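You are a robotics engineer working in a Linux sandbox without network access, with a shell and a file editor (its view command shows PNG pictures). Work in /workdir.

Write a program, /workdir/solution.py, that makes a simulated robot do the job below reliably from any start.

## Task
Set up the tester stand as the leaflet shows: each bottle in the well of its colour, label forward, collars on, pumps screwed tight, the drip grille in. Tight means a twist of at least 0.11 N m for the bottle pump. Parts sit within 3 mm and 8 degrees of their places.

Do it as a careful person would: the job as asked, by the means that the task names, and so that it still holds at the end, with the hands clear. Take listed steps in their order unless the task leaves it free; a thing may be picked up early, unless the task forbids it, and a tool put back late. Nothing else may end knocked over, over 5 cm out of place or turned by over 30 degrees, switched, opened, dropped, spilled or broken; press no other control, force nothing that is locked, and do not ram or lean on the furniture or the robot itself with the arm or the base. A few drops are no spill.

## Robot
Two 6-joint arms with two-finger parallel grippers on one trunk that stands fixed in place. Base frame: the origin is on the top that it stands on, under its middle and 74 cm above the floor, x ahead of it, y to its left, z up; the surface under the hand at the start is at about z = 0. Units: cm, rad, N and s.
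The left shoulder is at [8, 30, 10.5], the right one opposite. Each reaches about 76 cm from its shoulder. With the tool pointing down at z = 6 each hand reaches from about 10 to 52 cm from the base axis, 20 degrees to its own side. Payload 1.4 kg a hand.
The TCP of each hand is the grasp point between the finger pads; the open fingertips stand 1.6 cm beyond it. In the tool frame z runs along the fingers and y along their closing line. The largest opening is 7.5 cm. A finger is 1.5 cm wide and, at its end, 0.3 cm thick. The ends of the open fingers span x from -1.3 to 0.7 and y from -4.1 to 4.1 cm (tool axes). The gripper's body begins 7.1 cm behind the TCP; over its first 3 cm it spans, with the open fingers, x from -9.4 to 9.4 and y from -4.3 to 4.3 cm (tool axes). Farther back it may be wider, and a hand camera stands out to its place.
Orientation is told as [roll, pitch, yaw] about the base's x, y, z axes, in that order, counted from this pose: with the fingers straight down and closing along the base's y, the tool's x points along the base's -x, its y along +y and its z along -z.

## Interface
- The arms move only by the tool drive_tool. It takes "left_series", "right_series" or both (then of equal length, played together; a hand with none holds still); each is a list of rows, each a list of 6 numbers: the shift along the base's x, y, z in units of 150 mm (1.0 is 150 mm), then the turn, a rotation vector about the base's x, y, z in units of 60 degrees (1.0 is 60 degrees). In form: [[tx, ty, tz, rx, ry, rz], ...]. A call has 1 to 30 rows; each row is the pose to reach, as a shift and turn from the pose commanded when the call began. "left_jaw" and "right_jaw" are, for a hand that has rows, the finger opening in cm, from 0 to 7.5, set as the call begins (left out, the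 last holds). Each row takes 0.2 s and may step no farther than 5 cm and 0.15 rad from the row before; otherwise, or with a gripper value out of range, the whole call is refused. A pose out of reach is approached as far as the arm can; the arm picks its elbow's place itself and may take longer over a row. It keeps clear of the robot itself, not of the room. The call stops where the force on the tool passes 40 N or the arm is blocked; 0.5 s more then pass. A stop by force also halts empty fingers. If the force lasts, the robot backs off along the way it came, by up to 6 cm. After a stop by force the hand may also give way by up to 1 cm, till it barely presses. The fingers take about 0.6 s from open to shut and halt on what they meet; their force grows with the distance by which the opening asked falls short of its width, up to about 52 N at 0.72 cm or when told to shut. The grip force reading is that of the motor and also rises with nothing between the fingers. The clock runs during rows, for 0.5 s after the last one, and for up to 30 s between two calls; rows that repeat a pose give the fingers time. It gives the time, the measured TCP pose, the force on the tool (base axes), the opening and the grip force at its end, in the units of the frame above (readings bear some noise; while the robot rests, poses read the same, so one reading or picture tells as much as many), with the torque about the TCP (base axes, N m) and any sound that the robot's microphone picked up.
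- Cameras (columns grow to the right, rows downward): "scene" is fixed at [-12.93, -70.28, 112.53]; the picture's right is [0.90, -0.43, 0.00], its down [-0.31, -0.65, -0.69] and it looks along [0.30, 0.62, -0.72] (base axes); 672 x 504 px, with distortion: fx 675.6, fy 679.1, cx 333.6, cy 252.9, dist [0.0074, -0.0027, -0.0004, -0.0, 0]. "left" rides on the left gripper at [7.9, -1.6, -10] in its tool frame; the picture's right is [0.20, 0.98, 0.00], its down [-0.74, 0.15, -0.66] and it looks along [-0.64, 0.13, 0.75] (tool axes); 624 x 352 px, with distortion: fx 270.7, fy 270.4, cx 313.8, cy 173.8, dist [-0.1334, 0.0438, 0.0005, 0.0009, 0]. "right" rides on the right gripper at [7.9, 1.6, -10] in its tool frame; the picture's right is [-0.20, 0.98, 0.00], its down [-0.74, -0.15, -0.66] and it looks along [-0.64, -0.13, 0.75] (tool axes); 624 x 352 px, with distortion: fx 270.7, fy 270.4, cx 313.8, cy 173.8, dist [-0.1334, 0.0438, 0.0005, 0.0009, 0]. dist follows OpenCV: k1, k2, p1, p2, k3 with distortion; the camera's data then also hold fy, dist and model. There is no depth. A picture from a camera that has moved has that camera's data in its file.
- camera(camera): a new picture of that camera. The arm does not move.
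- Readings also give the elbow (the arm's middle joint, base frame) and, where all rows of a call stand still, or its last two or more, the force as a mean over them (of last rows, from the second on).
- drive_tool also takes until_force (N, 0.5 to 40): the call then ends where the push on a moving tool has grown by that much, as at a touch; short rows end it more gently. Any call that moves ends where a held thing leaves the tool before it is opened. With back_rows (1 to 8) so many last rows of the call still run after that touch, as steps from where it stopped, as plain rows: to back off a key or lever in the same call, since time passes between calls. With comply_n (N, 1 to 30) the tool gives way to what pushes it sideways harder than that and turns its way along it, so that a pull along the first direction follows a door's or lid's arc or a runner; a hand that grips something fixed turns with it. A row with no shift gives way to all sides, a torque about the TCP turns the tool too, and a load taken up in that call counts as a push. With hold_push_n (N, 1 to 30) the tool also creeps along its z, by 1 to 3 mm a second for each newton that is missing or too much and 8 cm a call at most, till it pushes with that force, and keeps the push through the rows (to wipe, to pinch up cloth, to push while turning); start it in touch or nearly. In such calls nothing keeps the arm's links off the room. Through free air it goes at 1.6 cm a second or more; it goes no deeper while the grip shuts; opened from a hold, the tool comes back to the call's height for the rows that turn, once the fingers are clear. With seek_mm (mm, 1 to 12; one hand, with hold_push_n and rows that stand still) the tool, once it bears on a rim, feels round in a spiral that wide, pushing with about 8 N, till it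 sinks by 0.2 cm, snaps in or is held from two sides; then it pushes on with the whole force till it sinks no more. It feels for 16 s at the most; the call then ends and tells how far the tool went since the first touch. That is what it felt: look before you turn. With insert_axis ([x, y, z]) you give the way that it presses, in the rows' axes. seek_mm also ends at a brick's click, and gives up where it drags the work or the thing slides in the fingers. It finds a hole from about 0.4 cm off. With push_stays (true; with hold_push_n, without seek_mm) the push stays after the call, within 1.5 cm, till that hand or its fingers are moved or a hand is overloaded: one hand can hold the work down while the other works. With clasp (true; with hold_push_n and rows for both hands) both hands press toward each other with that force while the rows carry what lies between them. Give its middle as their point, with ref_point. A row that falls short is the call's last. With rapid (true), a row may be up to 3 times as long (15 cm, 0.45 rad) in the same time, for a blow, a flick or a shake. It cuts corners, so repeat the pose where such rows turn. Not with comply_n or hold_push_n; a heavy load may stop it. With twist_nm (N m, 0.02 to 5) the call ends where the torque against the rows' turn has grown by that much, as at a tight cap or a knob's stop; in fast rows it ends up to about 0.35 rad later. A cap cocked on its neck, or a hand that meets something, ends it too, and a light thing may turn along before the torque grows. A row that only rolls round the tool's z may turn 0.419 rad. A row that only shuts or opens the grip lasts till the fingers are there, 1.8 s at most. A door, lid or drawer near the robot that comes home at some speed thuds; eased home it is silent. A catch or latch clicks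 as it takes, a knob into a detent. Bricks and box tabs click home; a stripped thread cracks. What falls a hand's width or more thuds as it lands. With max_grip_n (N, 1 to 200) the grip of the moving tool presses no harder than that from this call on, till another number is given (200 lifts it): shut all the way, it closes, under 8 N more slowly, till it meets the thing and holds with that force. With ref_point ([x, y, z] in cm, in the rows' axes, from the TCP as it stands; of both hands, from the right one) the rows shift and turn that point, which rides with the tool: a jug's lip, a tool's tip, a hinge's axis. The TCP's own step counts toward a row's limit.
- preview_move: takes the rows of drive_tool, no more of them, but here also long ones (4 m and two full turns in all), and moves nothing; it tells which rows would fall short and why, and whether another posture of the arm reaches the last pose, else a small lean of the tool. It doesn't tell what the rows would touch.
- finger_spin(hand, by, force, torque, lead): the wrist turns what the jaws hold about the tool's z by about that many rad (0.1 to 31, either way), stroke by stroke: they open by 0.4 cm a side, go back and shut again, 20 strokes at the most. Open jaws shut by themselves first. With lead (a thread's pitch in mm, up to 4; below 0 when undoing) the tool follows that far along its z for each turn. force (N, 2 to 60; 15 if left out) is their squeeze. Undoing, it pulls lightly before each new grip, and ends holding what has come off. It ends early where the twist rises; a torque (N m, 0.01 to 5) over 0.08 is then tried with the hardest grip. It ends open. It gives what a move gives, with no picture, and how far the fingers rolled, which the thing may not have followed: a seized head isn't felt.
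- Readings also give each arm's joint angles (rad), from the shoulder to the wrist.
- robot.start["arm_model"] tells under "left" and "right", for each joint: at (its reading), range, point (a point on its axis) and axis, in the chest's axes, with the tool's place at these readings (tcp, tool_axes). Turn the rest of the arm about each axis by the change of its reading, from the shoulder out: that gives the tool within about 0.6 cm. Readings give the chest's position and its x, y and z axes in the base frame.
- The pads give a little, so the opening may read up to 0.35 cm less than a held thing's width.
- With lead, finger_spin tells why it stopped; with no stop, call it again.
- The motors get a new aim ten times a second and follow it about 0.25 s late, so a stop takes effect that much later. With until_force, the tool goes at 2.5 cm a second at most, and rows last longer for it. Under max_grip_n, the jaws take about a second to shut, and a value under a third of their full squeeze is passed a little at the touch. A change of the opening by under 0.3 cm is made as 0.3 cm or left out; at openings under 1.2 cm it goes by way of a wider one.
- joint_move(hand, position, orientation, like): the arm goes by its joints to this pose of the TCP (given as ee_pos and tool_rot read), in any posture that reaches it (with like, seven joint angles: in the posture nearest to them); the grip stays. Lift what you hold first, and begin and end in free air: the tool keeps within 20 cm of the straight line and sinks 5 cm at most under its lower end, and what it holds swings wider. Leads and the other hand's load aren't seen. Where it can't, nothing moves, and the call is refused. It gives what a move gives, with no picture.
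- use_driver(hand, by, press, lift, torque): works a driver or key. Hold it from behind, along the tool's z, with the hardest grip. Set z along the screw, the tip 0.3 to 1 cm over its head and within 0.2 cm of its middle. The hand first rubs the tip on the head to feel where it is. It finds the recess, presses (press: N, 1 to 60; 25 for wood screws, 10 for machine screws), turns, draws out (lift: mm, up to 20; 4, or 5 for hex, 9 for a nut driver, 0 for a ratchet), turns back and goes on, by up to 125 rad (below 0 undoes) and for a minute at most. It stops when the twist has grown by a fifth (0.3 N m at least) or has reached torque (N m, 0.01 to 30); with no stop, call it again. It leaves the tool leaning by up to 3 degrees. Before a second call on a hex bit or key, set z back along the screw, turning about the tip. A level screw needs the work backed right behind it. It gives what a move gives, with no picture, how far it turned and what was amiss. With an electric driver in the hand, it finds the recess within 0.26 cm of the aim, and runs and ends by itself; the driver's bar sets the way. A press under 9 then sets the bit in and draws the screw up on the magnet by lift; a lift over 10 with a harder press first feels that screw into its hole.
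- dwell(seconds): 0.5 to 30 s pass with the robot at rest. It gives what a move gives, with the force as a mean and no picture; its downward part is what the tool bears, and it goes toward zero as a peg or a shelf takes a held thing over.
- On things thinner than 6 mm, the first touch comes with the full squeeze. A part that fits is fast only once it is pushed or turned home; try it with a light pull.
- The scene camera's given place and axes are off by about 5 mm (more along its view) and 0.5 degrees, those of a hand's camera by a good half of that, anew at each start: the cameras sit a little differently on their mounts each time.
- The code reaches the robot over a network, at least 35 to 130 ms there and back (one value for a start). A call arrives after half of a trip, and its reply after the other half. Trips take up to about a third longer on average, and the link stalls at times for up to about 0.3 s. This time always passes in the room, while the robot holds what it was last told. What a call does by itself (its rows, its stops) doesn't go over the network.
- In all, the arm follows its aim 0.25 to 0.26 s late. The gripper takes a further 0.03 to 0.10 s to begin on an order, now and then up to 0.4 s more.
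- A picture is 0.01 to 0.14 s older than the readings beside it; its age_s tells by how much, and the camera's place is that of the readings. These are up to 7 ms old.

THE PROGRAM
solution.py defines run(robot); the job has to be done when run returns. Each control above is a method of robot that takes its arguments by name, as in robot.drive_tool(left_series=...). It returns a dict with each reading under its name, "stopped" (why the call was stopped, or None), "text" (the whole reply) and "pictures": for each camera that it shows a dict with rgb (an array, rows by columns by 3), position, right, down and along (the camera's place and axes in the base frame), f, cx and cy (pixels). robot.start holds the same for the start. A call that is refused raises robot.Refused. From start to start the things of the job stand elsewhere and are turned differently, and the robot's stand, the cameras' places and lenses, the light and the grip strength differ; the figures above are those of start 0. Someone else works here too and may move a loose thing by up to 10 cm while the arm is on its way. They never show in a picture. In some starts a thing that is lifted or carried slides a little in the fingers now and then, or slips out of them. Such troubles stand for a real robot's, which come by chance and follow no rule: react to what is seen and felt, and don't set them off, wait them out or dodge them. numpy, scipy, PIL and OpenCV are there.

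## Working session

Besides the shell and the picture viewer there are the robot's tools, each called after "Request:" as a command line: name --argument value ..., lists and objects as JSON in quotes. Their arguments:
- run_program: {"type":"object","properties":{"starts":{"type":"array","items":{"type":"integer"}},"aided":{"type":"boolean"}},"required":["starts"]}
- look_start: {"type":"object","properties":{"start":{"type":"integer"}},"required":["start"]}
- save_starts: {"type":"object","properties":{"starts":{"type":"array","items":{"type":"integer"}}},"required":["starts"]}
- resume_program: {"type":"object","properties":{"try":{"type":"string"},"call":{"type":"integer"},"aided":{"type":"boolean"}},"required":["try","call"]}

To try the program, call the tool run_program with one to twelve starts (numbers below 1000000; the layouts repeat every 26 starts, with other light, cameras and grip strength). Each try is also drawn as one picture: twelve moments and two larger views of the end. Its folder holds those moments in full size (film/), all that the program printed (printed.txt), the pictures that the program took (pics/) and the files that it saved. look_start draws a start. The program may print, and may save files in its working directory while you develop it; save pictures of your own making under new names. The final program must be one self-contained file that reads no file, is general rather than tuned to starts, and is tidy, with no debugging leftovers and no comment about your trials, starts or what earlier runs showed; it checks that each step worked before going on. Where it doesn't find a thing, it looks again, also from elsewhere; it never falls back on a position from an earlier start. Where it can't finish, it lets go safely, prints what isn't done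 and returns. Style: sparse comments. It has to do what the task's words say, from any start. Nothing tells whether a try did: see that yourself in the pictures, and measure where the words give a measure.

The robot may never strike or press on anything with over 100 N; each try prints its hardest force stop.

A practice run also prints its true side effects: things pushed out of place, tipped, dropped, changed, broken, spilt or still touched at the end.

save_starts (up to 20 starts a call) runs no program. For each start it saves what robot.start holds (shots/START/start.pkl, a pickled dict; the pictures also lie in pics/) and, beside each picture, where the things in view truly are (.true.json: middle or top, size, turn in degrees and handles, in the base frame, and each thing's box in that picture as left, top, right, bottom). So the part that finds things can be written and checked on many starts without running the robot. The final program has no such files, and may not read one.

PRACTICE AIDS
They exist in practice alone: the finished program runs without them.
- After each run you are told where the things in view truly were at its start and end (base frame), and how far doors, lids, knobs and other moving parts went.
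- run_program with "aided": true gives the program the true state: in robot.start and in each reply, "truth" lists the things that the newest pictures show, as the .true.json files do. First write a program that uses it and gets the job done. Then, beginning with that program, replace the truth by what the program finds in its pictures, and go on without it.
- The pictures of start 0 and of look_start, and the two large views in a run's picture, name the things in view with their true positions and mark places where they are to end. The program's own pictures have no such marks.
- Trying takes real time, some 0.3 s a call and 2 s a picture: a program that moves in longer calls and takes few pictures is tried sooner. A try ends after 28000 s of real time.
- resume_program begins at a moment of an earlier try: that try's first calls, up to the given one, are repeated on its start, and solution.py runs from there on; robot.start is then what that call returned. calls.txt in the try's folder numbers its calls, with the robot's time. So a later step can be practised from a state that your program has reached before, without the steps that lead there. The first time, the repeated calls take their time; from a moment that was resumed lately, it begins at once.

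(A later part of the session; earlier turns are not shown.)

```bash
cd /workdir/dev; cat pa.py pb.py
```

```text
# ---------------------------------------------------------------- screwing the pumps down

YAW_STEP, LEANS, WIDE = 5 * DEG, np.arange(0, 46, 5) * DEG, 7.3
# the grip in N, the rad a row, and the twist in N m that ends the stroke
Stroke = namedtuple("Stroke", "squeeze pace twist")
RUNNING, TIGHTENING, UNDOING = Stroke(25, 0.11, 0.15), Stroke(45, 0.035, 0.25), Stroke(45, 0.07, 0.3)


def over_head(pump, yaws, leans, lift=0.0):
    """Tool poses that have the pump's head between the pads, from above."""
    yaws, leans = np.broadcast_arrays(np.atleast_1d(yaws), leans)
    return shifted(pinching(leaning(yaws, leans), 0 * yaws, 2.35 + lift), point(pump.pose, 3 * EZ) - 3 * EZ)


def heading(arm, thing):
    """The tool's yaw, counted on from the way that the arm points."""
    return outward(arm, thing) + wrap(math.atan2(-arm.tool[0, 1], arm.tool[1, 1]) - outward(arm, thing))


class Fitter(Hands):
    def see_pump(self, arm, pump, bottle, rolled=0.0):
        """Looks at a pump on its bottle, after the fingers have rolled that far, and counts how far it has been wound."""
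        picture, before = self.look(arm.hand, bottle), yaw_of(pump.pose)
        pump.pose = levelled(bottle.pose @ pose((Pump.REST - 0.3) * EZ), pump.pose @ flat(0, 0, rolled))

        def fit():
            return Fit(pump.draw, pump.pose, [picture], (0.3, 0.3, 0.4, 0.02, 0.02, 0.02), (10, 6, 3, 2),
                       covers=self.covers(pump))

        rough = fit()
        if rough.quality > 0.3:
            pump.pose = rough.pose @ flat(0, 0, spout_turn(picture, rough.pose, set(self.of_kind(Pump)) - {pump}))
        surplus = wrap(yaw_of(pump.pose) - before - 0.92 * rolled)
        pump.wound -= 0.92 * rolled + surplus * (abs(surplus) < 0.7)
        if rough.quality <= 0.3:
            raise Trouble("the pump is not seen on its bottle")
        pump.pose = levelled(fit().pose, pump.pose)

    def room_round(self, arm, pump, bottle, q):
        return self.room(arm, pump, bottle, alone=True).clearance(q, gripper_balls(arm.hand, WIDE))

    def stroke_for(self, arm, pump, bottle, turn):
        """The most of that turn that one stroke can give, the fingers clear of the spout: turn, first yaw, lean."""
        middle = outward(arm, pump)
        leans, yaws = grid(LEANS, middle - np.sign(turn) * np.arange(-28, 29) * YAW_STEP).T
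        tools = over_head(pump, yaws, leans)
        q, margin = arm.solve(np.array([tools, shifted(tools, 0.6 * EZ)]))
        free = margin.min(0) > 0.04
        free[free] = self.room_round(arm, pump, bottle, q[0, free]) > 0.25
        free = free.reshape(len(LEANS), -1)
        runs = np.zeros(free.shape)
        for k in range(1, runs.shape[1]):
            runs[:, k] = (runs[:, k - 1] + YAW_STEP) * free[:, k] * free[:, k - 1]
        gaps = pump.spout_gaps(inv(pump.pose) @ tools, 2.7)
        lengths = np.minimum(runs.ravel(), min(abs(turn), 3.3)) * (gaps > 0.25)
        k = np.argmax((lengths > 0) + lengths - 0.5 * leans + 0.3 * np.minimum(gaps, 0.6)
                      - 0.02 * np.abs(yaws - middle + 0.5 * np.sign(turn) * lengths))
        return np.sign(turn) * lengths[k], yaws[k], leans[k]

    def straddle(self, arm, pump, bottle, yaw, lean):
        """Brings the open fingers round the pump's head, at that yaw and lean."""
        if norm(point(arm.tool, PADS) - point(pump.pose, 3 * EZ)) < 1.5:
            now = np.array([heading(arm, pump), angle_between(arm.tool[:3, 2], -EZ)])
            shares = np.linspace(0, 1, 3 + int(norm((yaw, lean) - now) / 0.13))[1:]
            tools = over_head(pump, *(now + np.outer(shares, (yaw, lean) - now)).T, 0.3 * (shares < 1))
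            path, margin = arm.solve(inv(arm.error) @ tools)
            if margin.min() > 0 and self.room_round(arm, pump, bottle, path).min() > 0:
                return arm.follow(path)
            self.back_off(arm, 3)
        q, margin = arm.solve(over_head(pump, yaw, lean + np.arange(5) * 0.12, 2.6))
        self.go(arm, q[np.minimum(margin, self.room_round(arm, pump, bottle, q) / 4).clip(max=0.06).argmax()], WIDE)
        self.see_pump(arm, pump, bottle)
        arm.line(over_head(pump, yaw, lean)[0], 4)

    def turn_pump(self, arm, pump, bottle, turn, stroke):
        """Gives the pump one stroke of at most that turn; tells whether the twist ended it."""
        turn, yaw, lean = self.stroke_for(arm, pump, bottle, turn)
        if not turn:
            raise Trouble(f"the {arm.hand} hand can't turn the pump")
        self.straddle(arm, pump, bottle, yaw, lean)
        self.see_pump(arm, pump, bottle)
        if pump.spout_gaps(inv(pump.pose) @ over_head(pump, yaw, lean), 2.7)[0] < 0.05:
            return False
        arm.settle(over_head(pump, yaw, lean)[0], 0.2)
        arm.jaws(0, stroke.squeeze)
        axis, stopped = point(pump.pose, 3 * EZ), None
        if abs(arm.width - 2.7) < 0.3:
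            tools = [shifted(turned(arm.tool, angle * EZ, axis), max(angle / (1 if turn < 0 else 20), -0.3) * EZ)
                     for angle in np.linspace(0, turn, 2 + int(abs(turn) / stroke.pace))[1:]]
            stopped = arm.send(arm.lead(arm.solve(inv(arm.error) @ np.array(tools))[0])[0], twist_nm=stroke.twist)
        rolled, held = heading(arm, pump) - yaw, abs(arm.width - 2.7) < 0.3
        arm.let_go(WIDE)
        self.see_pump(arm, pump, bottle, rolled)
        return held and "torque" in (stopped or "")

    def screw(self, pump, bottle):
        """Runs the pump down its thread and tightens it; one that binds early is turned back, to be begun anew."""
        arm = max(self.arms.values(), key=lambda arm: np.dot(self.stroke_for(arm, pump, bottle, -PI), (-1, 0, -1))
                  - 0.4 * arm.parked + self.random.uniform(0, pump.failures))
        stops = 0
        for _ in range(24):
            left = Pump.THREAD - pump.wound
            firm = abs(left) < 0.6 or (stops > 0 and (left < 0.3 * Pump.THREAD or pump.begun_anew))
            turn = 0.9 if firm else left - 0.3 if left > 0 else PI
            stopped = self.turn_pump(arm, pump, bottle, -turn, TIGHTENING if firm else RUNNING)
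            stops = stops + 1 if stopped else 0
            pump.tight = firm and stops > (1 if abs(Pump.THREAD - pump.wound) < 0.3 else 3)
            if pump.tight or stops > 3 or pump.wound > Pump.THREAD + 3 * PI:
                break
        for _ in range(5 if stops > 3 and not pump.tight else 0):
            if pump.wound > 0.3:
                self.turn_pump(arm, pump, bottle, pump.wound, UNDOING)
            pump.begun_anew = True
        self.back_off(arm, 3)
        if pump.wound > Pump.THREAD + 3 * PI and not pump.tight:
            pump.seated, pump.wound = False, 0.0
        if not pump.tight:
            raise Trouble("the pump doesn't run down its thread")


# ---------------------------------------------------------------- the job

ORDER = Grille, Bottle, Collar, Pump
COUNTS = {Grille: 1, Bottle: 4, Collar: 4, Pump: 4}
PATIENCE = 40


class Job(Fitter):
    subject = None

    def bottle_under(self, place):
        return min(self.seated(Bottle), key=lambda bottle: norm((bottle.pose - place)[:2, 3]))

    def seats(self, thing):
        """The thing's places in the finished stand that are still empty."""
        if isinstance(thing, Grille):
            places = hinge(2, np.array([0, PI]), Stand.TROUGH)
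        elif isinstance(thing, Bottle):
            places = pose(Stand.WELLS[[self.stand.colours.index(thing.colour)]])
        else:
            taken = [point(inv(self.stand.pose), other.centre) for other in self.seated(type(thing))]
            height = Pump.REST if isinstance(thing, Pump) else Bottle.SHOULDER
            places = np.concatenate([hinge(2, np.arange(24) * PI / 12, well + height * EZ)
                                     for well in Stand.WELLS if all(abs(other[0] - well[0]) > 3 for other in taken)])
        return self.stand.pose @ places

    def due(self):
        """The kind of thing that the leaflet wants next."""
        return next((kind for kind in ORDER if len(self.seated(kind)) < COUNTS[kind]), None)

    def move_for(self, thing):
        return self.plan(thing, self.seats(thing), aside=not (thing.ready and isinstance(thing, self.due())))

    def in_the_way(self, thing):
        """The loose things that hinder the move that there would be without them."""
        everything, others = self.things, self.loose(thing)
        self.things = [other for other in everything if other not in others]
        try:
            move = self.move_for(thing)
        finally:
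            self.things = everything
        places = np.r_[[thing.pose], self.seats(thing)[::6] if isinstance(thing, self.due()) else [thing.pose]]
        thing.hindered = True
        near = [other for other in others if self.gaps(thing, places, [other]).min() < 0.4]
        return near + (self.brushed(move, 1.5) if move else [])

    def choose(self):
        """The cheapest move for a thing that is due, else for a thing that is in its way."""
        things = [thing for thing in self.loose() if isinstance(thing, self.due()) and thing.sure]
        tried, cramped = list(things), []
        while things:
            moves = sorted(filter(None, map(self.move_for, things)), key=lambda move: move.cost)
            for move in moves:
                if not (move.thing.stuck and self.brushed(move, 0.8)):
                    return move
            cramped += moves
            hindering = [other for thing in things for other in self.in_the_way(thing)]
            things = [other for other in self.loose(*tried) if other.sure and other in hindering]
            tried += things
        if cramped:
            return cramped[0]
        for thing in tried:
            thing.failures, thing.stuck = thing.failures + 1, thing.stuck + 1
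            if thing.stuck % 3 == 0:
                thing.tried = []
                self.doubt(thing)
        return None

    def in_seat(self, thing, picture):
        """Whether the picture shows the thing in the seat that its pose names, and where it is; None if it isn't seen."""
        seat, covers = thing.pose, self.covers(thing)
        starts = [align_grille(picture, seat) if isinstance(thing, Grille) else seat]
        if not isinstance(thing, Grille):
            starts += [nudged(seat, np.r_[0, 0, thing.GATES[-1].entry, tilt]) for tilt in circle(0.15, 0, 4)]
        fits = [fit_thing(thing, picture, [start], (0.4, 0.4, 0.5, 0.1, 0.1, 0.1), 0.6, covers, start) for start in starts]
        fit = max(fits, key=lambda fit: fit.support * (1.15 if fit is fits[0] else 1))
        marks = thing.skin[thing.skin[:, 2] >= 0]
        off = carry(fit.pose, marks) - carry(levelled(seat, fit.pose) if isinstance(thing, (Collar, Pump)) else seat, marks)
        if fit.quality < thing.FAINT or fit.support < 6:
            return None, seat
        return bool(np.abs(off[:, 2]).max() < thing.PROUD and norm(off[:, :2].mean(0)) < thing.ASTRAY), fit.pose

    def confirm(self, thing, picture=None):
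        """Tells whether the thing is in its seat, looking from elsewhere too in doubt; else notes where it is."""
        bottle = self.bottle_under(thing.pose) if isinstance(thing, (Collar, Pump)) else None
        marks = carry(thing.pose, thing.skin[thing.skin[:, 2] >= 0][::3] * 1.2) + 0.4 * EZ
        thing.seated, visited, found = True, [], []
        for _ in range(3):
            if picture is None:
                arm, q = self.best_view(self.arms.values(), marks, lambda scales, _: np.minimum(scales, 14) ** 2, visited)
                visited.append(q)
                self.go(arm, q, 7.5)
                picture = self.look(arm.hand, bottle)
            seated, place = self.in_seat(thing, picture)
            if seated and isinstance(thing, Pump):
                turn = spout_turn(picture, place, set(self.of_kind(Pump)) - {thing})
                thing.pose = levelled(thing.pose, place @ flat(0, 0, turn))
            if seated:
                return True
            picture = None
            found += [place] * (seated is not None)
            if len(found) == 2:
                break
        if found:
            thing.pose, thing.seated = found[-1], False
        else:
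            self.doubt(thing)
        return False

    def deliver(self, thing):
        move = self.move_for(thing) if self.holder(thing).setbacks < 3 else None
        move = move or self.plan(thing, self.seats(thing), aside=True)
        if not move:
            raise Trouble(f"there is no place for the {thing} as it is held")
        on_bottle = move.final and isinstance(thing, (Collar, Pump))
        bottle = self.bottle_under(self.stand.pose @ move.target) if on_bottle else None
        picture = self.put(move, bottle)
        if not move.final:
            if thing not in self.notice(picture) or not thing.ready:
                self.doubt(thing)
        elif not self.confirm(thing, picture):
            raise Trouble(f"the {thing} is not in its seat")

    def undone(self):
        counts = {f"{kind.__name__.lower()}(s) not in place": COUNTS[kind] - len(self.seated(kind)) for kind in ORDER}
        counts["pump(s) not tight"] = sum(not pump.tight for pump in self.seated(Pump))
        return {what: count for what, count in counts.items() if count}

    def step(self):
        """Puts down the thing that is held, or screws down a pump, or takes the next thing."""
        self.subject = next((arm.load for arm in self.arms.values() if arm.load), None)
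        if self.subject:
            return self.deliver(self.subject)
        self.subject = next((pump for pump in self.seated(Pump) if not pump.tight), None)
        if self.subject:
            return self.screw(self.subject, self.bottle_under(self.subject.pose))
        due = self.due()
        if any(kind in (Bottle, due) for kind, _ in self.missing()):
            self.park_both()
            self.notice(self.look("scene"))
            self.search(Bottle, due, pictures=6)
        move = self.choose()
        if move:
            self.subject = move.thing
            return self.pick(move)
        self.subject = next((t for t in self.loose() if isinstance(t, due) and t.sure and t.remote), None)
        if self.subject:
            return self.rake(self.subject)
        self.look_again()
        raise Trouble(f"no {due.__name__.lower()} can be taken")

    def park_both(self):
        for arm in sorted(self.arms.values(), key=lambda arm: arm.parked):
            self.park(arm)

    def look_again(self):
        """Looks for what is missing, in the empty seats too; where no picture is clear, the likeliest find counts."""
        kind = self.due()
        for thing in self.things:
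            thing.merit *= 1 if thing.sure else 0.4
        self.search(*ORDER, pictures=8)
        for thing in sorted(self.of_kind(kind), key=lambda thing: -thing.merit):
            thing.sure = thing.sure or (thing.merit > 2.5 and (kind, thing.colour) in self.missing())
        for colour in [colour for other, colour in self.missing() if other is kind]:
            for place in self.seats(kind(np.eye(4), colour))[::24]:
                thing = kind(place, colour)
                if (kind, colour) in self.missing() and self.confirm(thing):
                    thing.sure, thing.merit = True, 10.0
                    self.things.append(thing)

    def regain(self, arm):
        """The load has slipped: what still hangs in the fingers is to be put down near by, what is gone looked for."""
        thing, pads = arm.load, point(arm.tool, PADS)
        if arm.width < 0.6 or (isinstance(thing, Bottle) and pads[2] < Bottle.MOUTH + 1):
            thing.pose = flat(*pads[:2]) @ thing.rests()[0]
            self.doubt(thing)
            return self.release(arm, 7.5)
        if isinstance(thing, Bottle) and arm.width < 2.5:
            arm.grip = arm.seized = inv(arm.tool) @ flat(*pads[:2], yaw_of(arm.tool @ arm.grip), pads[2] - 10.6)
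        arm.span, arm.sharp, arm.setbacks = arm.width, 1.0, arm.setbacks + 3
        self.see_load(arm, self.look(arm.hand))

    def recover(self, trouble):
        """Takes note of what went wrong, and of what has left the fingers."""
        if self.subject:
            self.subject.failures += 1
            if self.subject.failures % 4 == 0 and self.subject in self.loose():
                self.doubt(self.subject)
        for arm in self.arms.values():
            arm.setbacks += 1
            if arm.load and abs(arm.width - arm.span) > min(0.25, 0.5 * arm.span):
                self.regain(arm)
        if isinstance(trouble, HemmedIn):
            self.edge_away(trouble.arm)

    def attempt(self, action, tries=1):
        """Tells whether the action went through, at one of so many tries."""
        mishaps = Trouble, ValueError, self.robot.Refused
        for _ in range(tries):
            try:
                action()
                return True
            except mishaps as trouble:
                print(trouble)
                with contextlib.suppress(*mishaps):
                    self.recover(trouble)
        return False

    def work(self):
        """Goes on step by step for as long as the job gets nearer to its end."""
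        fewest, patience = math.inf, PATIENCE
        while self.undone() and patience:
            self.attempt(self.step)
            left = sum(self.undone().values()) + COUNTS[Pump] - len(self.seated(Pump))
            fewest, patience = min(left, fewest), PATIENCE if left < fewest else patience - 1

    def review(self):
        """The grille is the one part that nothing holds down."""
        for grille in self.seated(Grille):
            self.confirm(grille)

    def finish(self):
        """Puts down what is still held and takes both hands clear."""
        for arm in self.arms.values():
            if arm.load:
                arm.setbacks += 3
                self.deliver(arm.load)
        self.park_both()


def run(robot):
    job = Job(robot)
    if job.attempt(job.get_bearings, 2) and job.attempt(job.calibrate_both, 4):
        job.attempt(lambda: job.search(*ORDER), 3)
        job.work()
        if not job.undone():
            job.attempt(job.review, 2)
            job.work()
        job.attempt(job.finish, 10)
    for what, count in job.undone().items():
        print(f"Not done: {count} {what}")
    if not job.undone():
        print("The tester stand is set up.")
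```

```bash
cd /workdir/dev; cat p6.py p7.py
```

```text
# ---------------------------------------------------------------- the robot in its room

def posture_pool(hand, count=2500):
    """Postures spread over the space above the table, with the tool between straight down and level."""
    random = np.random.default_rng(1)
    swing, out, z, turn = (random.uniform(*ends, 12 * count) for ends in ((-2.4, 2.4), (12, 62), (14, 36), (-2.1, 2.1)))
    swing *= np.where(np.arange(len(swing)) % 2, 1.0, 0.6)
    lean = np.c_[random.normal(0, 0.35, len(z)), -random.uniform(-0.45, 1.15, len(z)), 0 * z]
    tools = hinge(2, swing, BASES[hand] * (1, 1, 0)) @ pose(np.c_[out, 0 * z, z], rot(lean) @ leaning(turn, 0 * z))
    q, margin = inverse(BASES[hand], tools)
    return q[margin > 0.14][:count]


def has_flats(thing, grip):
    """Whether the pads lie on flat sides of the thing, not on a round part."""
    return isinstance(thing, Grille) or (isinstance(thing, Bottle) and point(inv(grip), PADS)[2] < Bottle.SHOULDER)


def squeezed(thing, grip):
    """The thing's pose in the tool's frame once the pads have centred the part between them and squared it up."""
    part = min(thing.SOLIDS, key=lambda solid: distance_to(solid, point(inv(grip), PADS))).frame
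    axes = (grip @ part)[:3, :3]
    closing = axes[1] * (1, 1, isinstance(thing, Grille))
    closing = closing * (np.abs(closing) == np.abs(closing).max()) if has_flats(thing, grip) else closing
    grip = turned(grip, np.cross(axes @ unit(closing), EY), PADS)
    return shifted(grip, -(grip @ part)[1, 3] * EY)


def slipped(tool, grip, swings, slides, asides=(0,)):
    """The grip after the thing has swung between the pads, and slid down and across them."""
    down = -tool[2, :3] * (1, 0, 1)
    return [shifted(turned(grip, swing * EY, PADS), slide * down + aside * np.cross(down, EY))
            for swing, slide, aside in grid(swings, slides, asides)]


def in_grip(thing, tool, grip, slide):
    """How a held thing may lie otherwise than thought: it slides along the pads, swings between them, spins."""
    place = tool @ grip
    arm = place[:3, 3] - point(tool, PADS)
    skew = 0.008 + 0.08 * slide * isinstance(thing, Pump)
    sizes = np.array([slide, 0.05, slide, skew, 0.25 * slide, skew])
    spin = 0 if has_flats(thing, grip) or isinstance(thing, Collar) else 0.03 + 0.2 * slide
    ways = [np.r_[axis, 0, 0, 0] for axis in tool[:3, :3].T] + [np.r_[np.cross(axis, arm), axis] for axis in tool[:3, :3].T]
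    ways = np.c_[np.array(ways).T * sizes, np.r_[0, 0, 0, spin * place[:3, 2]]]
    return ways @ ways.T


class Rig:
    """The arms and cameras, and what is known of the things round them."""

    def __init__(self, robot):
        self.robot, self.calibration = robot, Calibration()
        self.arms = {hand: Arm(robot, hand, self.calibration) for hand in HANDS}
        self.pools = {hand: posture_pool(hand) for hand in HANDS}
        self.stand, self.fixtures, self.things = None, [], []
        for camera, data in robot.start["pictures"].items():
            mount = Picture(data).given
            self.calibration.given[camera] = inv(self.arms[camera].shown) @ mount if camera in HANDS else mount

    def other(self, arm):
        return self.arms["right" if arm.hand == "left" else "left"]

    def standing(self, *without):
        held = [arm.load for arm in self.arms.values()]
        return [t for t in [self.stand] + self.fixtures + self.things if t and t not in held and t not in without]

    def seated(self, kind):
        return [thing for thing in self.things if isinstance(thing, kind) and thing.seated]

    def loose(self, *without):
        return [thing for thing in self.standing(self.stand, *self.fixtures, *without) if not thing.seated]

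    def gaps(self, thing, places, others):
        """How far the thing would be from the others at each place."""
        points = carry(places, thing.skin)
        return Room(None, others, []).gaps(np.concatenate([points, 0 * points[..., :1]], -1))

    def room(self, arm, *without, alone=False):
        other = self.other(arm)
        balls = [MAST, np.array([(*other.base[:2], z, 7.5) for z in (3, 11)])]
        if not alone:
            balls.append(arm_balls(other.base, other.q, other.balls()[::2] + (0, 0, 0, 1.2)))
        all_bottles_known = sum(isinstance(thing, Bottle) and thing.merit > 1 for thing in self.things) == len(COLOURS)
        return Room(arm, self.standing(*without), balls, 0.0 if all_bottles_known or alone else 10.3)

    def covers(self, *without):
        held = [s for arm in self.arms.values() if arm.load and arm.load not in without
                for s in arm.load.solids(arm.tool @ arm.grip)]
        return Covers([s for thing in self.standing(*without) if thing.sure for s in thing.solids()] + held)

    def develop(self, camera, data):
        picture, arm = Picture(data, camera), self.arms.get(camera)
        if arm:
            reading, _ = inverse(BASES[camera], picture.given @ inv(self.calibration.given[camera]))
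            arm.reading = reading if np.abs(reading - arm.reading).max() < 0.02 else arm.reading
            picture.q, picture.width, picture.pose = arm.reading, arm.width, self.calibration.mount(camera)
            for cloud in finger_clouds(arm.width):
                picture.hide(cloud, 3)
            picture.hidden[296:] = picture.hidden[282:, 170:450] = 1
        picture.pose = self.calibration.camera(camera, picture.q)
        picture.hide_balls(MAST, 1)
        for each in self.arms.values():
            picture.hide(corners(block(5, 5, 0, 11, 5, flat(*each.base[:2]))), 1)
            balls = arm_balls(each.base, each.q, gripper_balls(each.hand, each.width)[-24:])
            picture.hide_balls(balls[:8] if each is arm else balls, 2)
            if each is not arm:
                for cloud in finger_clouds(each.width):
                    picture.hide(carry(each.tool, cloud), 4)
        return picture

    def offset_of(self, bottle, picture, spread):
        """How far off its place a seated bottle's neck seems in the picture, going by the other seated parts too."""
        parts = [(part, self.covers(part)) for part in self.standing()
                 if part.seated and isinstance(part, (Bottle, Collar))
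                 and picture.shows(picture.project(carry(part.pose, part.skin))).any()]
        neck = bottle.pose @ pose(10.5 * EZ)

        def draw(edges):
            for part, covers in parts:
                edges.include(part.draw, inv(neck) @ part.pose, 1.0 if part is bottle else 0.4,
                              lambda eye, points: ~covers.block(point(neck, eye), carry(neck, points)))

        best = None
        for start in shifted(neck, np.outer([0, 1, -1], 1.2 * spread * EZ)):
            fit = Fit(draw, start, [picture], np.repeat([spread, 0.005], 3), (9, 5, 3, 2, 2), neck)
            best = fit if best is None or fit.support > 1.05 * best.support else best
            if best.quality > 0.7:
                break
        return (best.pose - neck)[:3, 3] * (best.quality > 0.35 and best.support > 12)

    def look(self, camera, bottle=None):
        """A new picture; where it shows the stand, or that seated bottle, it tells where camera and hand truly are."""
        picture, arm = self.develop(camera, self.robot.camera(camera=camera)["pictures"][camera]), self.arms.get(camera)
        placed = self.stand and self.calibration.see_stand(picture, self.stand.draw, self.covers(self.stand))
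        if placed:
            shift, self.stand.pose = self.calibration.stand() @ inv(self.stand.pose), self.calibration.stand()
            for thing in self.standing(self.stand):
                thing.pose = shift @ thing.pose
        if arm:
            reckoned = picture.pose[:3, 3]
            picture.pose = picture.pose if placed else arm.error @ picture.pose
            if bottle:
                drift = picture.pose[:3, 3] - self.offset_of(bottle, picture, 0.15 if placed else 0.35) - reckoned
                picture.pose = pose(reckoned + unit(drift) * min(norm(drift), 0.8), picture.pose[:3, :3])
            picture.tool = picture.pose @ inv(self.calibration.mount(camera))
            arm.error = picture.tool @ inv(forward(arm.base, arm.q))
        return picture

    def see_load(self, arm, picture):
        """Finds how the held thing lies in the hand, where it may have slid or swung; tells whether it was seen there."""
        thing, tool, covers = arm.load, picture.tool, self.covers(arm.load)
        thing.pose = tool @ arm.grip

        def fit(grip, slide, reaches):
            return Fit(thing.draw, tool @ grip, [picture], in_grip(thing, tool, grip, slide),
                       np.minimum(reaches, thing.FINEST), covers=covers)

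        def worth(fit):
            """A pump that is tilted toward the camera looks much like one that is tilted away."""
            return fit.support - 50 * isinstance(thing, Pump) * angle_between(fit.pose[:3, 2], (tool @ arm.seized)[:3, 2])

        def search(starts):
            return max((fit(start, 0.35, (12, 7, 4, 3, 2)) for start in starts), key=worth)

        best, starts, tall = fit(arm.seized, 0.07, (4, 3, 2, 2)), [arm.seized], isinstance(thing, Bottle)
        if best.quality < 0.85 * arm.sharp:
            swing = min(0.45, 3 / norm(thing.skin).max())
            starts = slipped(tool, arm.seized, np.linspace(-swing, swing, 5), [0, 0.7, 1.5][:2 + tall])
            if isinstance(thing, Grille):
                starts = [squeezed(thing, inv(tool) @ align_grille(picture, tool @ start)) for start in starts[::2]]
        other = search(starts)
        if max(best.quality, other.quality) < 0.5 and best.share > 0.2 and not isinstance(thing, Grille):
            starts = slipped(tool, arm.seized, np.arange(-4, 5) * 0.2, np.arange(6 if tall else 2) * 0.8, [-1.1, 0, 1.1])
            far = search(starts + ([] if tall else thing.variants(arm.seized)))
            other = far if far.quality > 0.55 and far.support > 22 else other
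        moved = worth(other) > 1.1 * best.support + 2 and other.quality > 0.4
        if moved:
            best, grip = other, inv(tool) @ other.pose
            arm.seized = grip if isinstance(thing, Pump) else squeezed(thing, grip)
        seen = best.quality > 0.3 and best.support > 8
        if seen and moved and isinstance(thing, Grille):
            shift = pose((count_slots(picture, best.pose, covers) or 0) * EX)
            if abs(shift[0, 3]) < 3:
                best.pose, arm.seized = best.pose @ shift, arm.seized @ shift
        if seen:
            arm.grip, arm.sharp = inv(tool) @ best.pose, best.quality if moved else max(best.quality, 0.9 * arm.sharp)
        thing.pose = tool @ arm.grip
        return seen

    def go(self, arm, goal, jaw=None, upright=None):
        """Takes the arm to a posture, clear of everything, with the other arm out of the way."""
        self.park(self.other(arm))
        self.steer(arm, goal, jaw, upright)

    def steer(self, arm, goal, jaw=None, upright=None):
        balls = arm.balls() if jaw is None or abs(jaw - arm.width) < 1 else np.r_[finger_balls(jaw)[::2], arm.balls()]
        way = route(self.room(arm), arm.q, goal, balls, self.pools[arm.hand], 5 if arm.load else 13, upright)
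        if way is None:
            raise HemmedIn(arm)
        arm.error, arm.parked = np.eye(4), False
        arm.glide(way, jaw=jaw)

    def resting(self, arm, swing):
        outward = hinge(2, swing * np.sign(arm.base[1]), arm.base * (1, 1, 0))
        return arm.solve(outward @ pose((25, 0, 21), leaning([0], [0.3])[0]))[0]

    def park(self, arm):
        if not arm.parked:
            postures = np.array([self.resting(arm, swing) for swing in (0.8, 1.2, 0.4, 1.6)])
            self.steer(arm, postures[self.room(arm).clearance(postures, arm.balls()).round(1).argmax()])
            arm.parked = True


# ---------------------------------------------------------------- keeping track of the things

JITTER = np.diag(np.square([0.25, 0.25, 0.18, 0.012, 0.012, 0.02]))


class Lookout(Rig):
    """Finds the things, and finds them again when they have moved. A thing is sure once it was seen well from near."""

    def __init__(self, robot):
        super().__init__(robot)
        self.random, self.blanks = np.random.default_rng(0), {}
        self.tags = np.zeros((4, 4))
        self.firsts = [self.develop(hand, robot.start["pictures"][hand]) for hand in HANDS]
        self.cells, self.scanned, self.bare = np.zeros((0, 3)), np.zeros(0), 0.0

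    def of_kind(self, kind, colour=None):
        return [thing for thing in self.things if isinstance(thing, kind) and colour in (None, thing.colour)]

    def missing(self):
        wanted = [(Bottle, colour, 1) for colour in COLOURS] + [(Collar, None, 4), (Pump, None, 4), (Grille, None, 1)]
        return [(kind, colour) for kind, colour, count in wanted if sum(t.sure for t in self.of_kind(kind, colour)) < count]

    def on_table(self, points):
        """Whether points lie on the table round the stand, where an arm can get at them."""
        x, y, _ = carry(inv(self.stand.pose), points).T
        out = np.min([norm(points[:, :2] - base[:2]) for base in BASES.values()], 0)
        return (np.abs(x + 4) < 60) & (np.abs(y + 4) < 34) & (out > 7) & (out < 80) & (norm(points[:, :2]) > 6)

    def is_bare(self, points):
        """Whether the table itself has been seen all round under points."""
        bare = cv2.erode(cv2.morphologyEx(self.bare, cv2.MORPH_CLOSE, np.ones((5, 5))), np.ones((7, 7)))
        return sample(bare, (points[..., :2] - AREA[0])[..., ::-1]) > 0.7

    def floors(self, picture, uv, z):
        """The points seen at a pixel that are z above the table or above the stand's top."""
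        spots = [picture.on_level(uv, z + level)[0] for level in (0, Stand.TOP)]
        low, high = [(np.abs(point(inv(self.stand.pose), p)[:2]) < (Stand.LENGTH, Stand.DEPTH)).all() for p in spots]
        return spots[1:] if low else spots if high else spots[:1]

    def in_view(self, picture, thing):
        marks = carry(thing.pose, thing.skin)
        return np.mean(picture.shows(picture.project(marks)) & ~self.covers(thing).block(picture.pose[:3, 3], marks))

    def unexplained(self, picture, kind):
        mask = picture.hidden.copy()
        clouds = [corners(s) for t in self.standing() if t.sure and isinstance(t, (kind, Leaflet)) for s in t.solids()]
        clouds += [corners(s) for arm in self.arms.values() if arm.load for s in arm.load.solids(arm.tool @ arm.grip)]
        if kind in (Bottle, Collar):
            clouds.append(carry(self.stand.pose, grid([-15, 15], [-0.9, 0.2], [Stand.TOP])))
            if point(inv(self.stand.pose), picture.pose[:3, 3])[1] < -Stand.DEPTH:
                clouds.append(carry(self.stand.pose, grid([-16, 16], [-Stand.DEPTH], [0, Stand.TOP])))
        for cloud in clouds:
            picture.hide(cloud, 2, mask)
        return mask < 0.5

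    def candidates(self, picture, kind, colour):
        """Things of one kind, fitted to what is still unexplained in the picture."""
< truncated lines 273-293 >
...in self.of_kind(Pump) if t.sure and norm(t.centre - thing.centre) > 2.5]
            turn = spout_turn(picture, thing.pose, apart)
            if abs(turn) > 0.35:
                other = Fit(thing.draw, thing.pose @ flat(0, 0, turn), [picture], thing.spread + JITTER, (3, 2, 2),
                            covers=self.covers(thing))
                if other.support * thing.odds(other.pose) > (fit.support + 5) * thing.odds(thing.pose):
                    thing.pose = other.pose
        if isinstance(thing, Bottle) and scale > 6.5 and fit.quality > 0.5:
            self.read_label(thing, picture)
        if isinstance(thing, Grille):
            return (fit.quality > 0.55 and fit.share > 0.4 and scale > 7
                    and count_slots(picture, thing.pose, self.covers(thing)) == 0)
        eased = 0.04 * min(len(thing.views), 3)
        return (fit.quality > 0.58 - eased and fit.share > 0.6 - 1.5 * eased and scale > 9 - 12 * eased
                and (thing.ready or len(thing.views) > 2))

    def discover(self, picture, kind, colour):
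        found = sorted(self.candidates(picture, kind, colour), key=lambda item: -item[0].merit)
        stale = [old for old in self.of_kind(kind, colour) if not old.sure]
        apart = {Grille: 15.0, Bottle: 5.0}.get(kind, 2.8)
        for thing, fit in found:
            rivals = [old for old in self.of_kind(kind, colour) if norm(old.centre - thing.centre) < apart]
            if any(old not in stale for old in rivals):
                continue
            stale = [old for old in stale if old not in rivals]
            for old in rivals:
                if isinstance(thing, Bottle) and old.pose[:3, 0] @ thing.pose[:3, 0] < 0:
                    thing.pose = thing.pose @ flat(0, 0, PI)
                thing.views, thing.tried = old.views, old.tried
                thing.failures, thing.stuck, thing.raked = old.failures, old.stuck, old.raked
                thing.label = old.label * (abs(old.pose[:3, 0] @ thing.pose[:3, 0]) > 0.85)
            thing.sure = self.judge(thing, fit, picture) and (kind, colour) in self.missing()
            if thing.sure or all(thing.merit > 0.8 * old.merit for old in rivals):
                self.things = [old for old in self.things if old not in rivals] + [thing]
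        for old in stale:
            if picture.camera != "scene" and picture.scale(old.centre) > 6 and self.in_view(picture, old) > 0.7:
                old.merit *= 0.3
        keep = (kind, colour) in self.missing()
        self.things = [t for t in self.things if t.sure or t not in self.of_kind(kind, colour) or (keep and t.merit > 0.15)]

    def refit(self, thing, picture, slack=1.0):
        """Fits a known thing anew; None where the picture shows too little of it."""
        if self.in_view(picture, thing) < 0.2:
            return None
        starts = [thing.pose] + ([align_grille(picture, thing.pose, 0.6)] if isinstance(thing, Grille) else [])
        fit = fit_thing(thing, picture, starts, thing.spread + slack ** 2 * JITTER, 0.5 + 0.3 * slack,
                        self.covers(thing), thing.pose)
        return fit if fit.share > 0.2 and fit.expected > 10 else None

    def check(self, thing, picture):
        """Follows a sure thing in a new picture; tells whether it was seen where it should be."""
        scale = picture.scale(thing.centre)
        if picture.camera == "scene":
            fit = self.refit(thing, picture, 2.0) if self.calibration.count("scene") else None
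        else:
            fit = self.refit(thing, picture) if scale > 7 else None
        if fit is None:
            return False
        if fit.quality > 0.42 and fit.strain < 5:
            if scale > 8 and picture.camera != "scene" and fit.share > 0.3:
                thing.pose, thing.spread = fit.pose, fit.covariance
                self.judge(thing, fit, picture)
            return True
        if fit.share > 0.5 and (scale > 9 or fit.quality < (0.03 if isinstance(thing, Grille) else 0.2)):
            self.doubt(thing)
        return False

    def doubt(self, thing):
        """The thing may have moved: it is looked for anew, beginning round its last place."""
        thing.sure, thing.seated, thing.merit, thing.label, thing.views = False, False, 1.5, 0.0, []
        self.scanned *= np.where(norm(self.cells - thing.centre) < 16, 0.0, 0.8)

    def notice(self, picture):
        """Brings all that is known up to date with a picture; gives the things that it confirms."""
        confirmed = [t for t in self.standing(self.stand, *self.fixtures)
                     if t.sure and not t.seated and self.check(t, picture)]
        for kind, colour in self.missing():
            self.discover(picture, kind, colour)
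        certain = [t for t in self.loose() if t.sure]
        self.things = [t for t in self.things if t.sure or self.gaps(t, t.pose[None], certain)[0] > -1]
        eye = picture.pose[:3, 3]
        seen = picture.shows(picture.project(self.cells)) & ~self.covers().block(eye, self.cells)
        sharpness = np.minimum(picture.scale(self.cells) * np.sqrt(np.abs(unit(eye - self.cells)[:, 2])) / 7, 1)
        self.scanned = np.maximum(self.scanned, seen * sharpness * (0.6 if picture.camera == "scene" else 1))
        xs, ys, uv = from_above(picture, 1.0, 0.0)
        hidden = self.covers().block(eye, grid(xs, ys, [0])).reshape(uv.shape[:2]) | ~picture.shows(uv)
        self.bare = np.maximum(self.bare, sample(picture.mask("table"), uv) * ~hidden, dtype=np.float32)
        if picture.camera != "scene":
            self.follow_fixtures(picture)
        return confirmed

    def follow_fixtures(self, picture):
        """The leaflet stands loose; the rack is bolted down, but seems a little off where the arm is."""
        leaflet, rack = self.fixtures[:2]
        if picture.scale(leaflet.centre) > 5:
            fit = fit_thing(leaflet, picture, [leaflet.pose], leaflet.spread + JITTER * 0.2,
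                            1.8 + leaflet.spread[0, 0] / 2, self.covers(leaflet))
            if fit.quality > 0.45 and fit.support > 15:
                leaflet.pose, leaflet.spread = flat(*fit.pose[:2, 3], yaw_of(fit.pose)), fit.covariance + JITTER * 0.5
        rack.pose = self.stand.pose @ Rack.BESIDE_STAND
        if picture.scale(rack.centre) > 9:
            fit = fit_thing(rack, picture, [rack.pose], rack.SPREAD, 1.0, self.covers(rack))
            if fit.quality > 0.55 and fit.support > 25 and fit.strain < 3.5:
                rack.pose = fit.pose

    def best_view(self, arms, points, gain, avoid=()):
        """The arm and posture whose picture gains most; gain(scales, directions) rates each point from each posture."""
        options = []
        for arm in arms:
            pool, blank = self.pools[arm.hand], self.blanks[arm.hand]
            pool = pool[self.random.random(len(pool)) < min(1.0, 150 / len(points) + 0.2)]
            cameras = forward(arm.base, pool) @ self.calibration.mount(arm.hand)
            local = carry(inv(cameras), points)
            scales = blank.focal[0] / norm(local) * blank.shows(blank.lens(local))
            directions = unit(cameras[:, None, :3, 3] - points)
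            effort = 1 + travel(arm.q, pool) / 45 + 0.25 * (not self.other(arm).parked)
            for q in avoid:
                effort *= 1 + 3 * np.exp(-0.5 * (norm(pool - q) / 0.7) ** 2)
            gains = gain(scales, directions) / effort[:, None]
            best = np.argsort(-gains.sum(1))[:90]
            best = best[self.room(arm).clearance(pool[best], arm.balls(7.5)) > 2.3][:25]
            options += [(gains[k], cameras[k, :3, 3], arm, pool[k]) for k in best]
        covers = Covers([s for t in self.standing() if t.sure and not isinstance(t, Collar) for s in t.solids()])
        worth = [gains[~covers.block(eye, points)].sum() for gains, eye, _, _ in options]
        if not options or max(worth) <= 0:
            raise Trouble("no free place to look from")
        return options[int(np.argmax(worth))][2:]

    def look_for(self, kinds):
        """One more picture, from where it helps most with unsure things of these kinds and with unseen table."""
        lacking = [(kind, colour) for kind, colour in self.missing() if kind in kinds]
        unsure = [t for t in self.things if not t.sure and (type(t), t.colour) in lacking]
        unsure = sorted(unsure, key=lambda t: -t.merit * 0.6 ** len(t.views))[:14]
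        marks = [carry(t.pose, t.skin[np.linspace(0, len(t.skin) - 1, 6).astype(int)] * 1.15) + 0.4 * EZ for t in unsure]
        if self.scanned.mean() > 0.85:
            self.scanned *= 0.4

        def gain(scales, directions):
            gains = np.zeros(scales.shape)
            for k, thing in enumerate(unsure):
                own = slice(6 * k, 6 * k + 6)
                way = directions[:, own].mean(1)
                appeal = min(thing.merit, 2.0) * 0.6 ** len(thing.views) * (0.3 + (scales[:, own] > 0).mean(1) ** 3)
                for earlier in thing.views:
                    appeal = appeal * np.minimum(0.15 + angle_between(way, earlier), 1)
                if isinstance(thing, Bottle):
                    appeal = appeal * (0.3 + np.minimum(1.4 * np.abs(way @ thing.pose[:3, 1]), 0.7))
                if isinstance(thing, Grille):
                    appeal = appeal * np.clip(2 * way @ thing.pose[:3, 2], 0.05, 1)
                gains[:, own] = appeal[:, None] * np.clip((scales[:, own] - 5) / 6, 0, 1) ** 2
            rest = slice(6 * len(unsure), None)
            sharpness = np.minimum(scales[:, rest] * np.sqrt(np.abs(directions[:, rest, 2])) / 7, 1)
            gains[:, rest] = 0.06 * np.maximum(sharpness - self.scanned, 0) * (1.2 - self.scanned)
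            return gains

        arm, q = self.best_view(self.arms.values(), np.concatenate(marks + [self.cells]), gain)
        self.go(arm, q, 7.5)
        picture = self.look(arm.hand)
        for thing in unsure:
            if picture.scale(thing.centre) > 6 and picture.shows(picture.project(thing.centre)):
                thing.views.append(unit(picture.pose[:3, 3] - thing.centre))
        self.notice(picture)

    def search(self, *kinds, pictures=30):
        """Looks round until all things of these kinds are sure."""
        for _ in range(pictures):
            if not any(kind in kinds for kind, _ in self.missing()):
                return True
            self.look_for(kinds)
        return False

    def find_stand(self):
        """Goes by the scene camera, the arms swung out of its view; where the stand stays hidden, by the hands' own."""
        fits, pictures = [], list(self.firsts)
        for arm in self.arms.values():
            arm.glide([self.resting(arm, 0.0)], jaw=7.5)
        for swings in ((0.8, 0.8), (1.6, 1.6), (0.0, 0.0), (1.6, -0.5), (-0.5, 1.6), (0.8, 0.8)):
            for arm, swing in sorted(zip(self.arms.values(), swings), key=lambda item: -item[1]):
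                arm.glide([self.resting(arm, swing)])
                arm.parked = swing == 0.8
            fits.append(spot_stand(self.look("scene")))
            if fits[-1].quality > 0.42 and fits[-1].share > 0.8:
                break
            pictures += [self.look(hand) for hand, swing in zip(HANDS, swings) if swing <= 0]
        if max(fit.quality * fit.share for fit in fits) < 0.2:
            fits = [fit for fit in map(spot_stand, pictures) if fit.quality > 0.55 and fit.share > 0.25]
        if not fits:
            raise Trouble("the stand is not in sight")
        place = max(fits, key=lambda fit: fit.quality * fit.share).pose
        self.stand = Stand(flat(*place[:2, 3], yaw_of(place)))
        self.stand.sure, self.calibration.origin = True, self.stand.pose

    def read_tags(self, picture):
        """Notes the colours of the tags in front of the wells; the wells get theirs once three are plain."""
        uv = picture.project(carry(self.stand.pose, Stand.TAGS[:, None] + grid([-1.5, -0.5, 0.5, 1.5], [0], [0])))
        self.tags += [(sample(picture.mask(colour), uv) * picture.shows(uv)).mean(1) for colour in COLOURS]
        order = max(itertools.permutations(range(4)), key=lambda order: self.tags[order, range(4)].sum())
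        if (self.tags[order, range(4)] > 0.6 * self.tags.sum(0) + 0.2).sum() >= 3:
            self.stand.colours = [COLOURS[k] for k in order]

    def get_bearings(self):
        """Finds the stand and what is round it, and learns how the cameras sit on the hands."""
        self.find_stand()
        for hand, first in zip(HANDS, self.firsts):
            blank = self.blanks[hand] = self.develop(hand, self.robot.camera(camera=hand)["pictures"][hand])
            self.calibration.see_fingers(hand, [first, blank])
            blank.hidden, blank.pose = np.zeros_like(blank.hidden), self.calibration.mount(hand)
            blank.hidden[:8], blank.hidden[290:], blank.hidden[:, :10], blank.hidden[:, -10:] = 1, 1, 1, 1
            for cloud in finger_clouds(7.5):
                blank.hide(cloud, 8)
        cells = grid(*(np.arange(*ends, 3.5) for ends in AREA.T), [1.2])
        scene, at = self.look("scene"), self.stand.pose
        leaflet, rack = Leaflet(at), Rack(at @ Rack.BESIDE_STAND)
        starts = [at @ flat(x, y, 0.03) for x in np.arange(-14, 23, 4) for y in (27, 30, 33)]
        leaflet.pose = fit_thing(leaflet, scene, starts, (3, 2, 0.1, 0.003, 0.003, 0.08), 3).pose
        wall = Wall(at @ flat(0, max((inv(at) @ leaflet.pose)[1, 3], 30) + 11))
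        self.fixtures = [leaflet, rack, wall, Cartons(at @ Cartons.BESIDE_STAND)]
        for fixture in self.fixtures:
            fixture.sure = True
        inside = np.min([distance_to(s, cells) for t in self.fixtures for s in t.solids()], 0) < 0.5
        cells[distance_to(self.stand.solids()[0], cells) < 0, 2] += Stand.TOP
        self.cells = cells[self.on_table(cells) & ~inside]
        self.scanned = np.zeros(len(self.cells))
        self.notice(scene)

    def calibrate_both(self):
        for arm in sorted(self.arms.values(), key=lambda arm: norm(arm.base - self.stand.pose[:3, 3])):
            self.calibrate(arm)
        if "tag" in self.stand.colours or min(map(self.calibration.count, HANDS)) < 2:
            raise Trouble("the stand and the colours of its wells can't be made out")

    def calibrate(self, arm):
        marks = np.r_[Stand.TAGS, Stand.TAGS, grid([-16, 16], [-6, 6], [Stand.TOP])] + 0.3 * EZ
        visited = []
        while len(visited) < 8 and (self.calibration.count(arm.hand) < 4 or "tag" in self.stand.colours):
            _, q = self.best_view([arm], carry(self.stand.pose, marks), lambda scales, directions: np.minimum(scales, 11)
                                  * np.minimum(directions[..., 2], 0.7), visited)
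            visited.append(q)
            self.go(arm, q, 7.5)
            picture = self.look(arm.hand)
            if self.calibration.count(arm.hand):
                self.notice(picture)
                self.read_tags(picture)
            if len(visited) == 2:
                self.notice(self.look("scene"))
```

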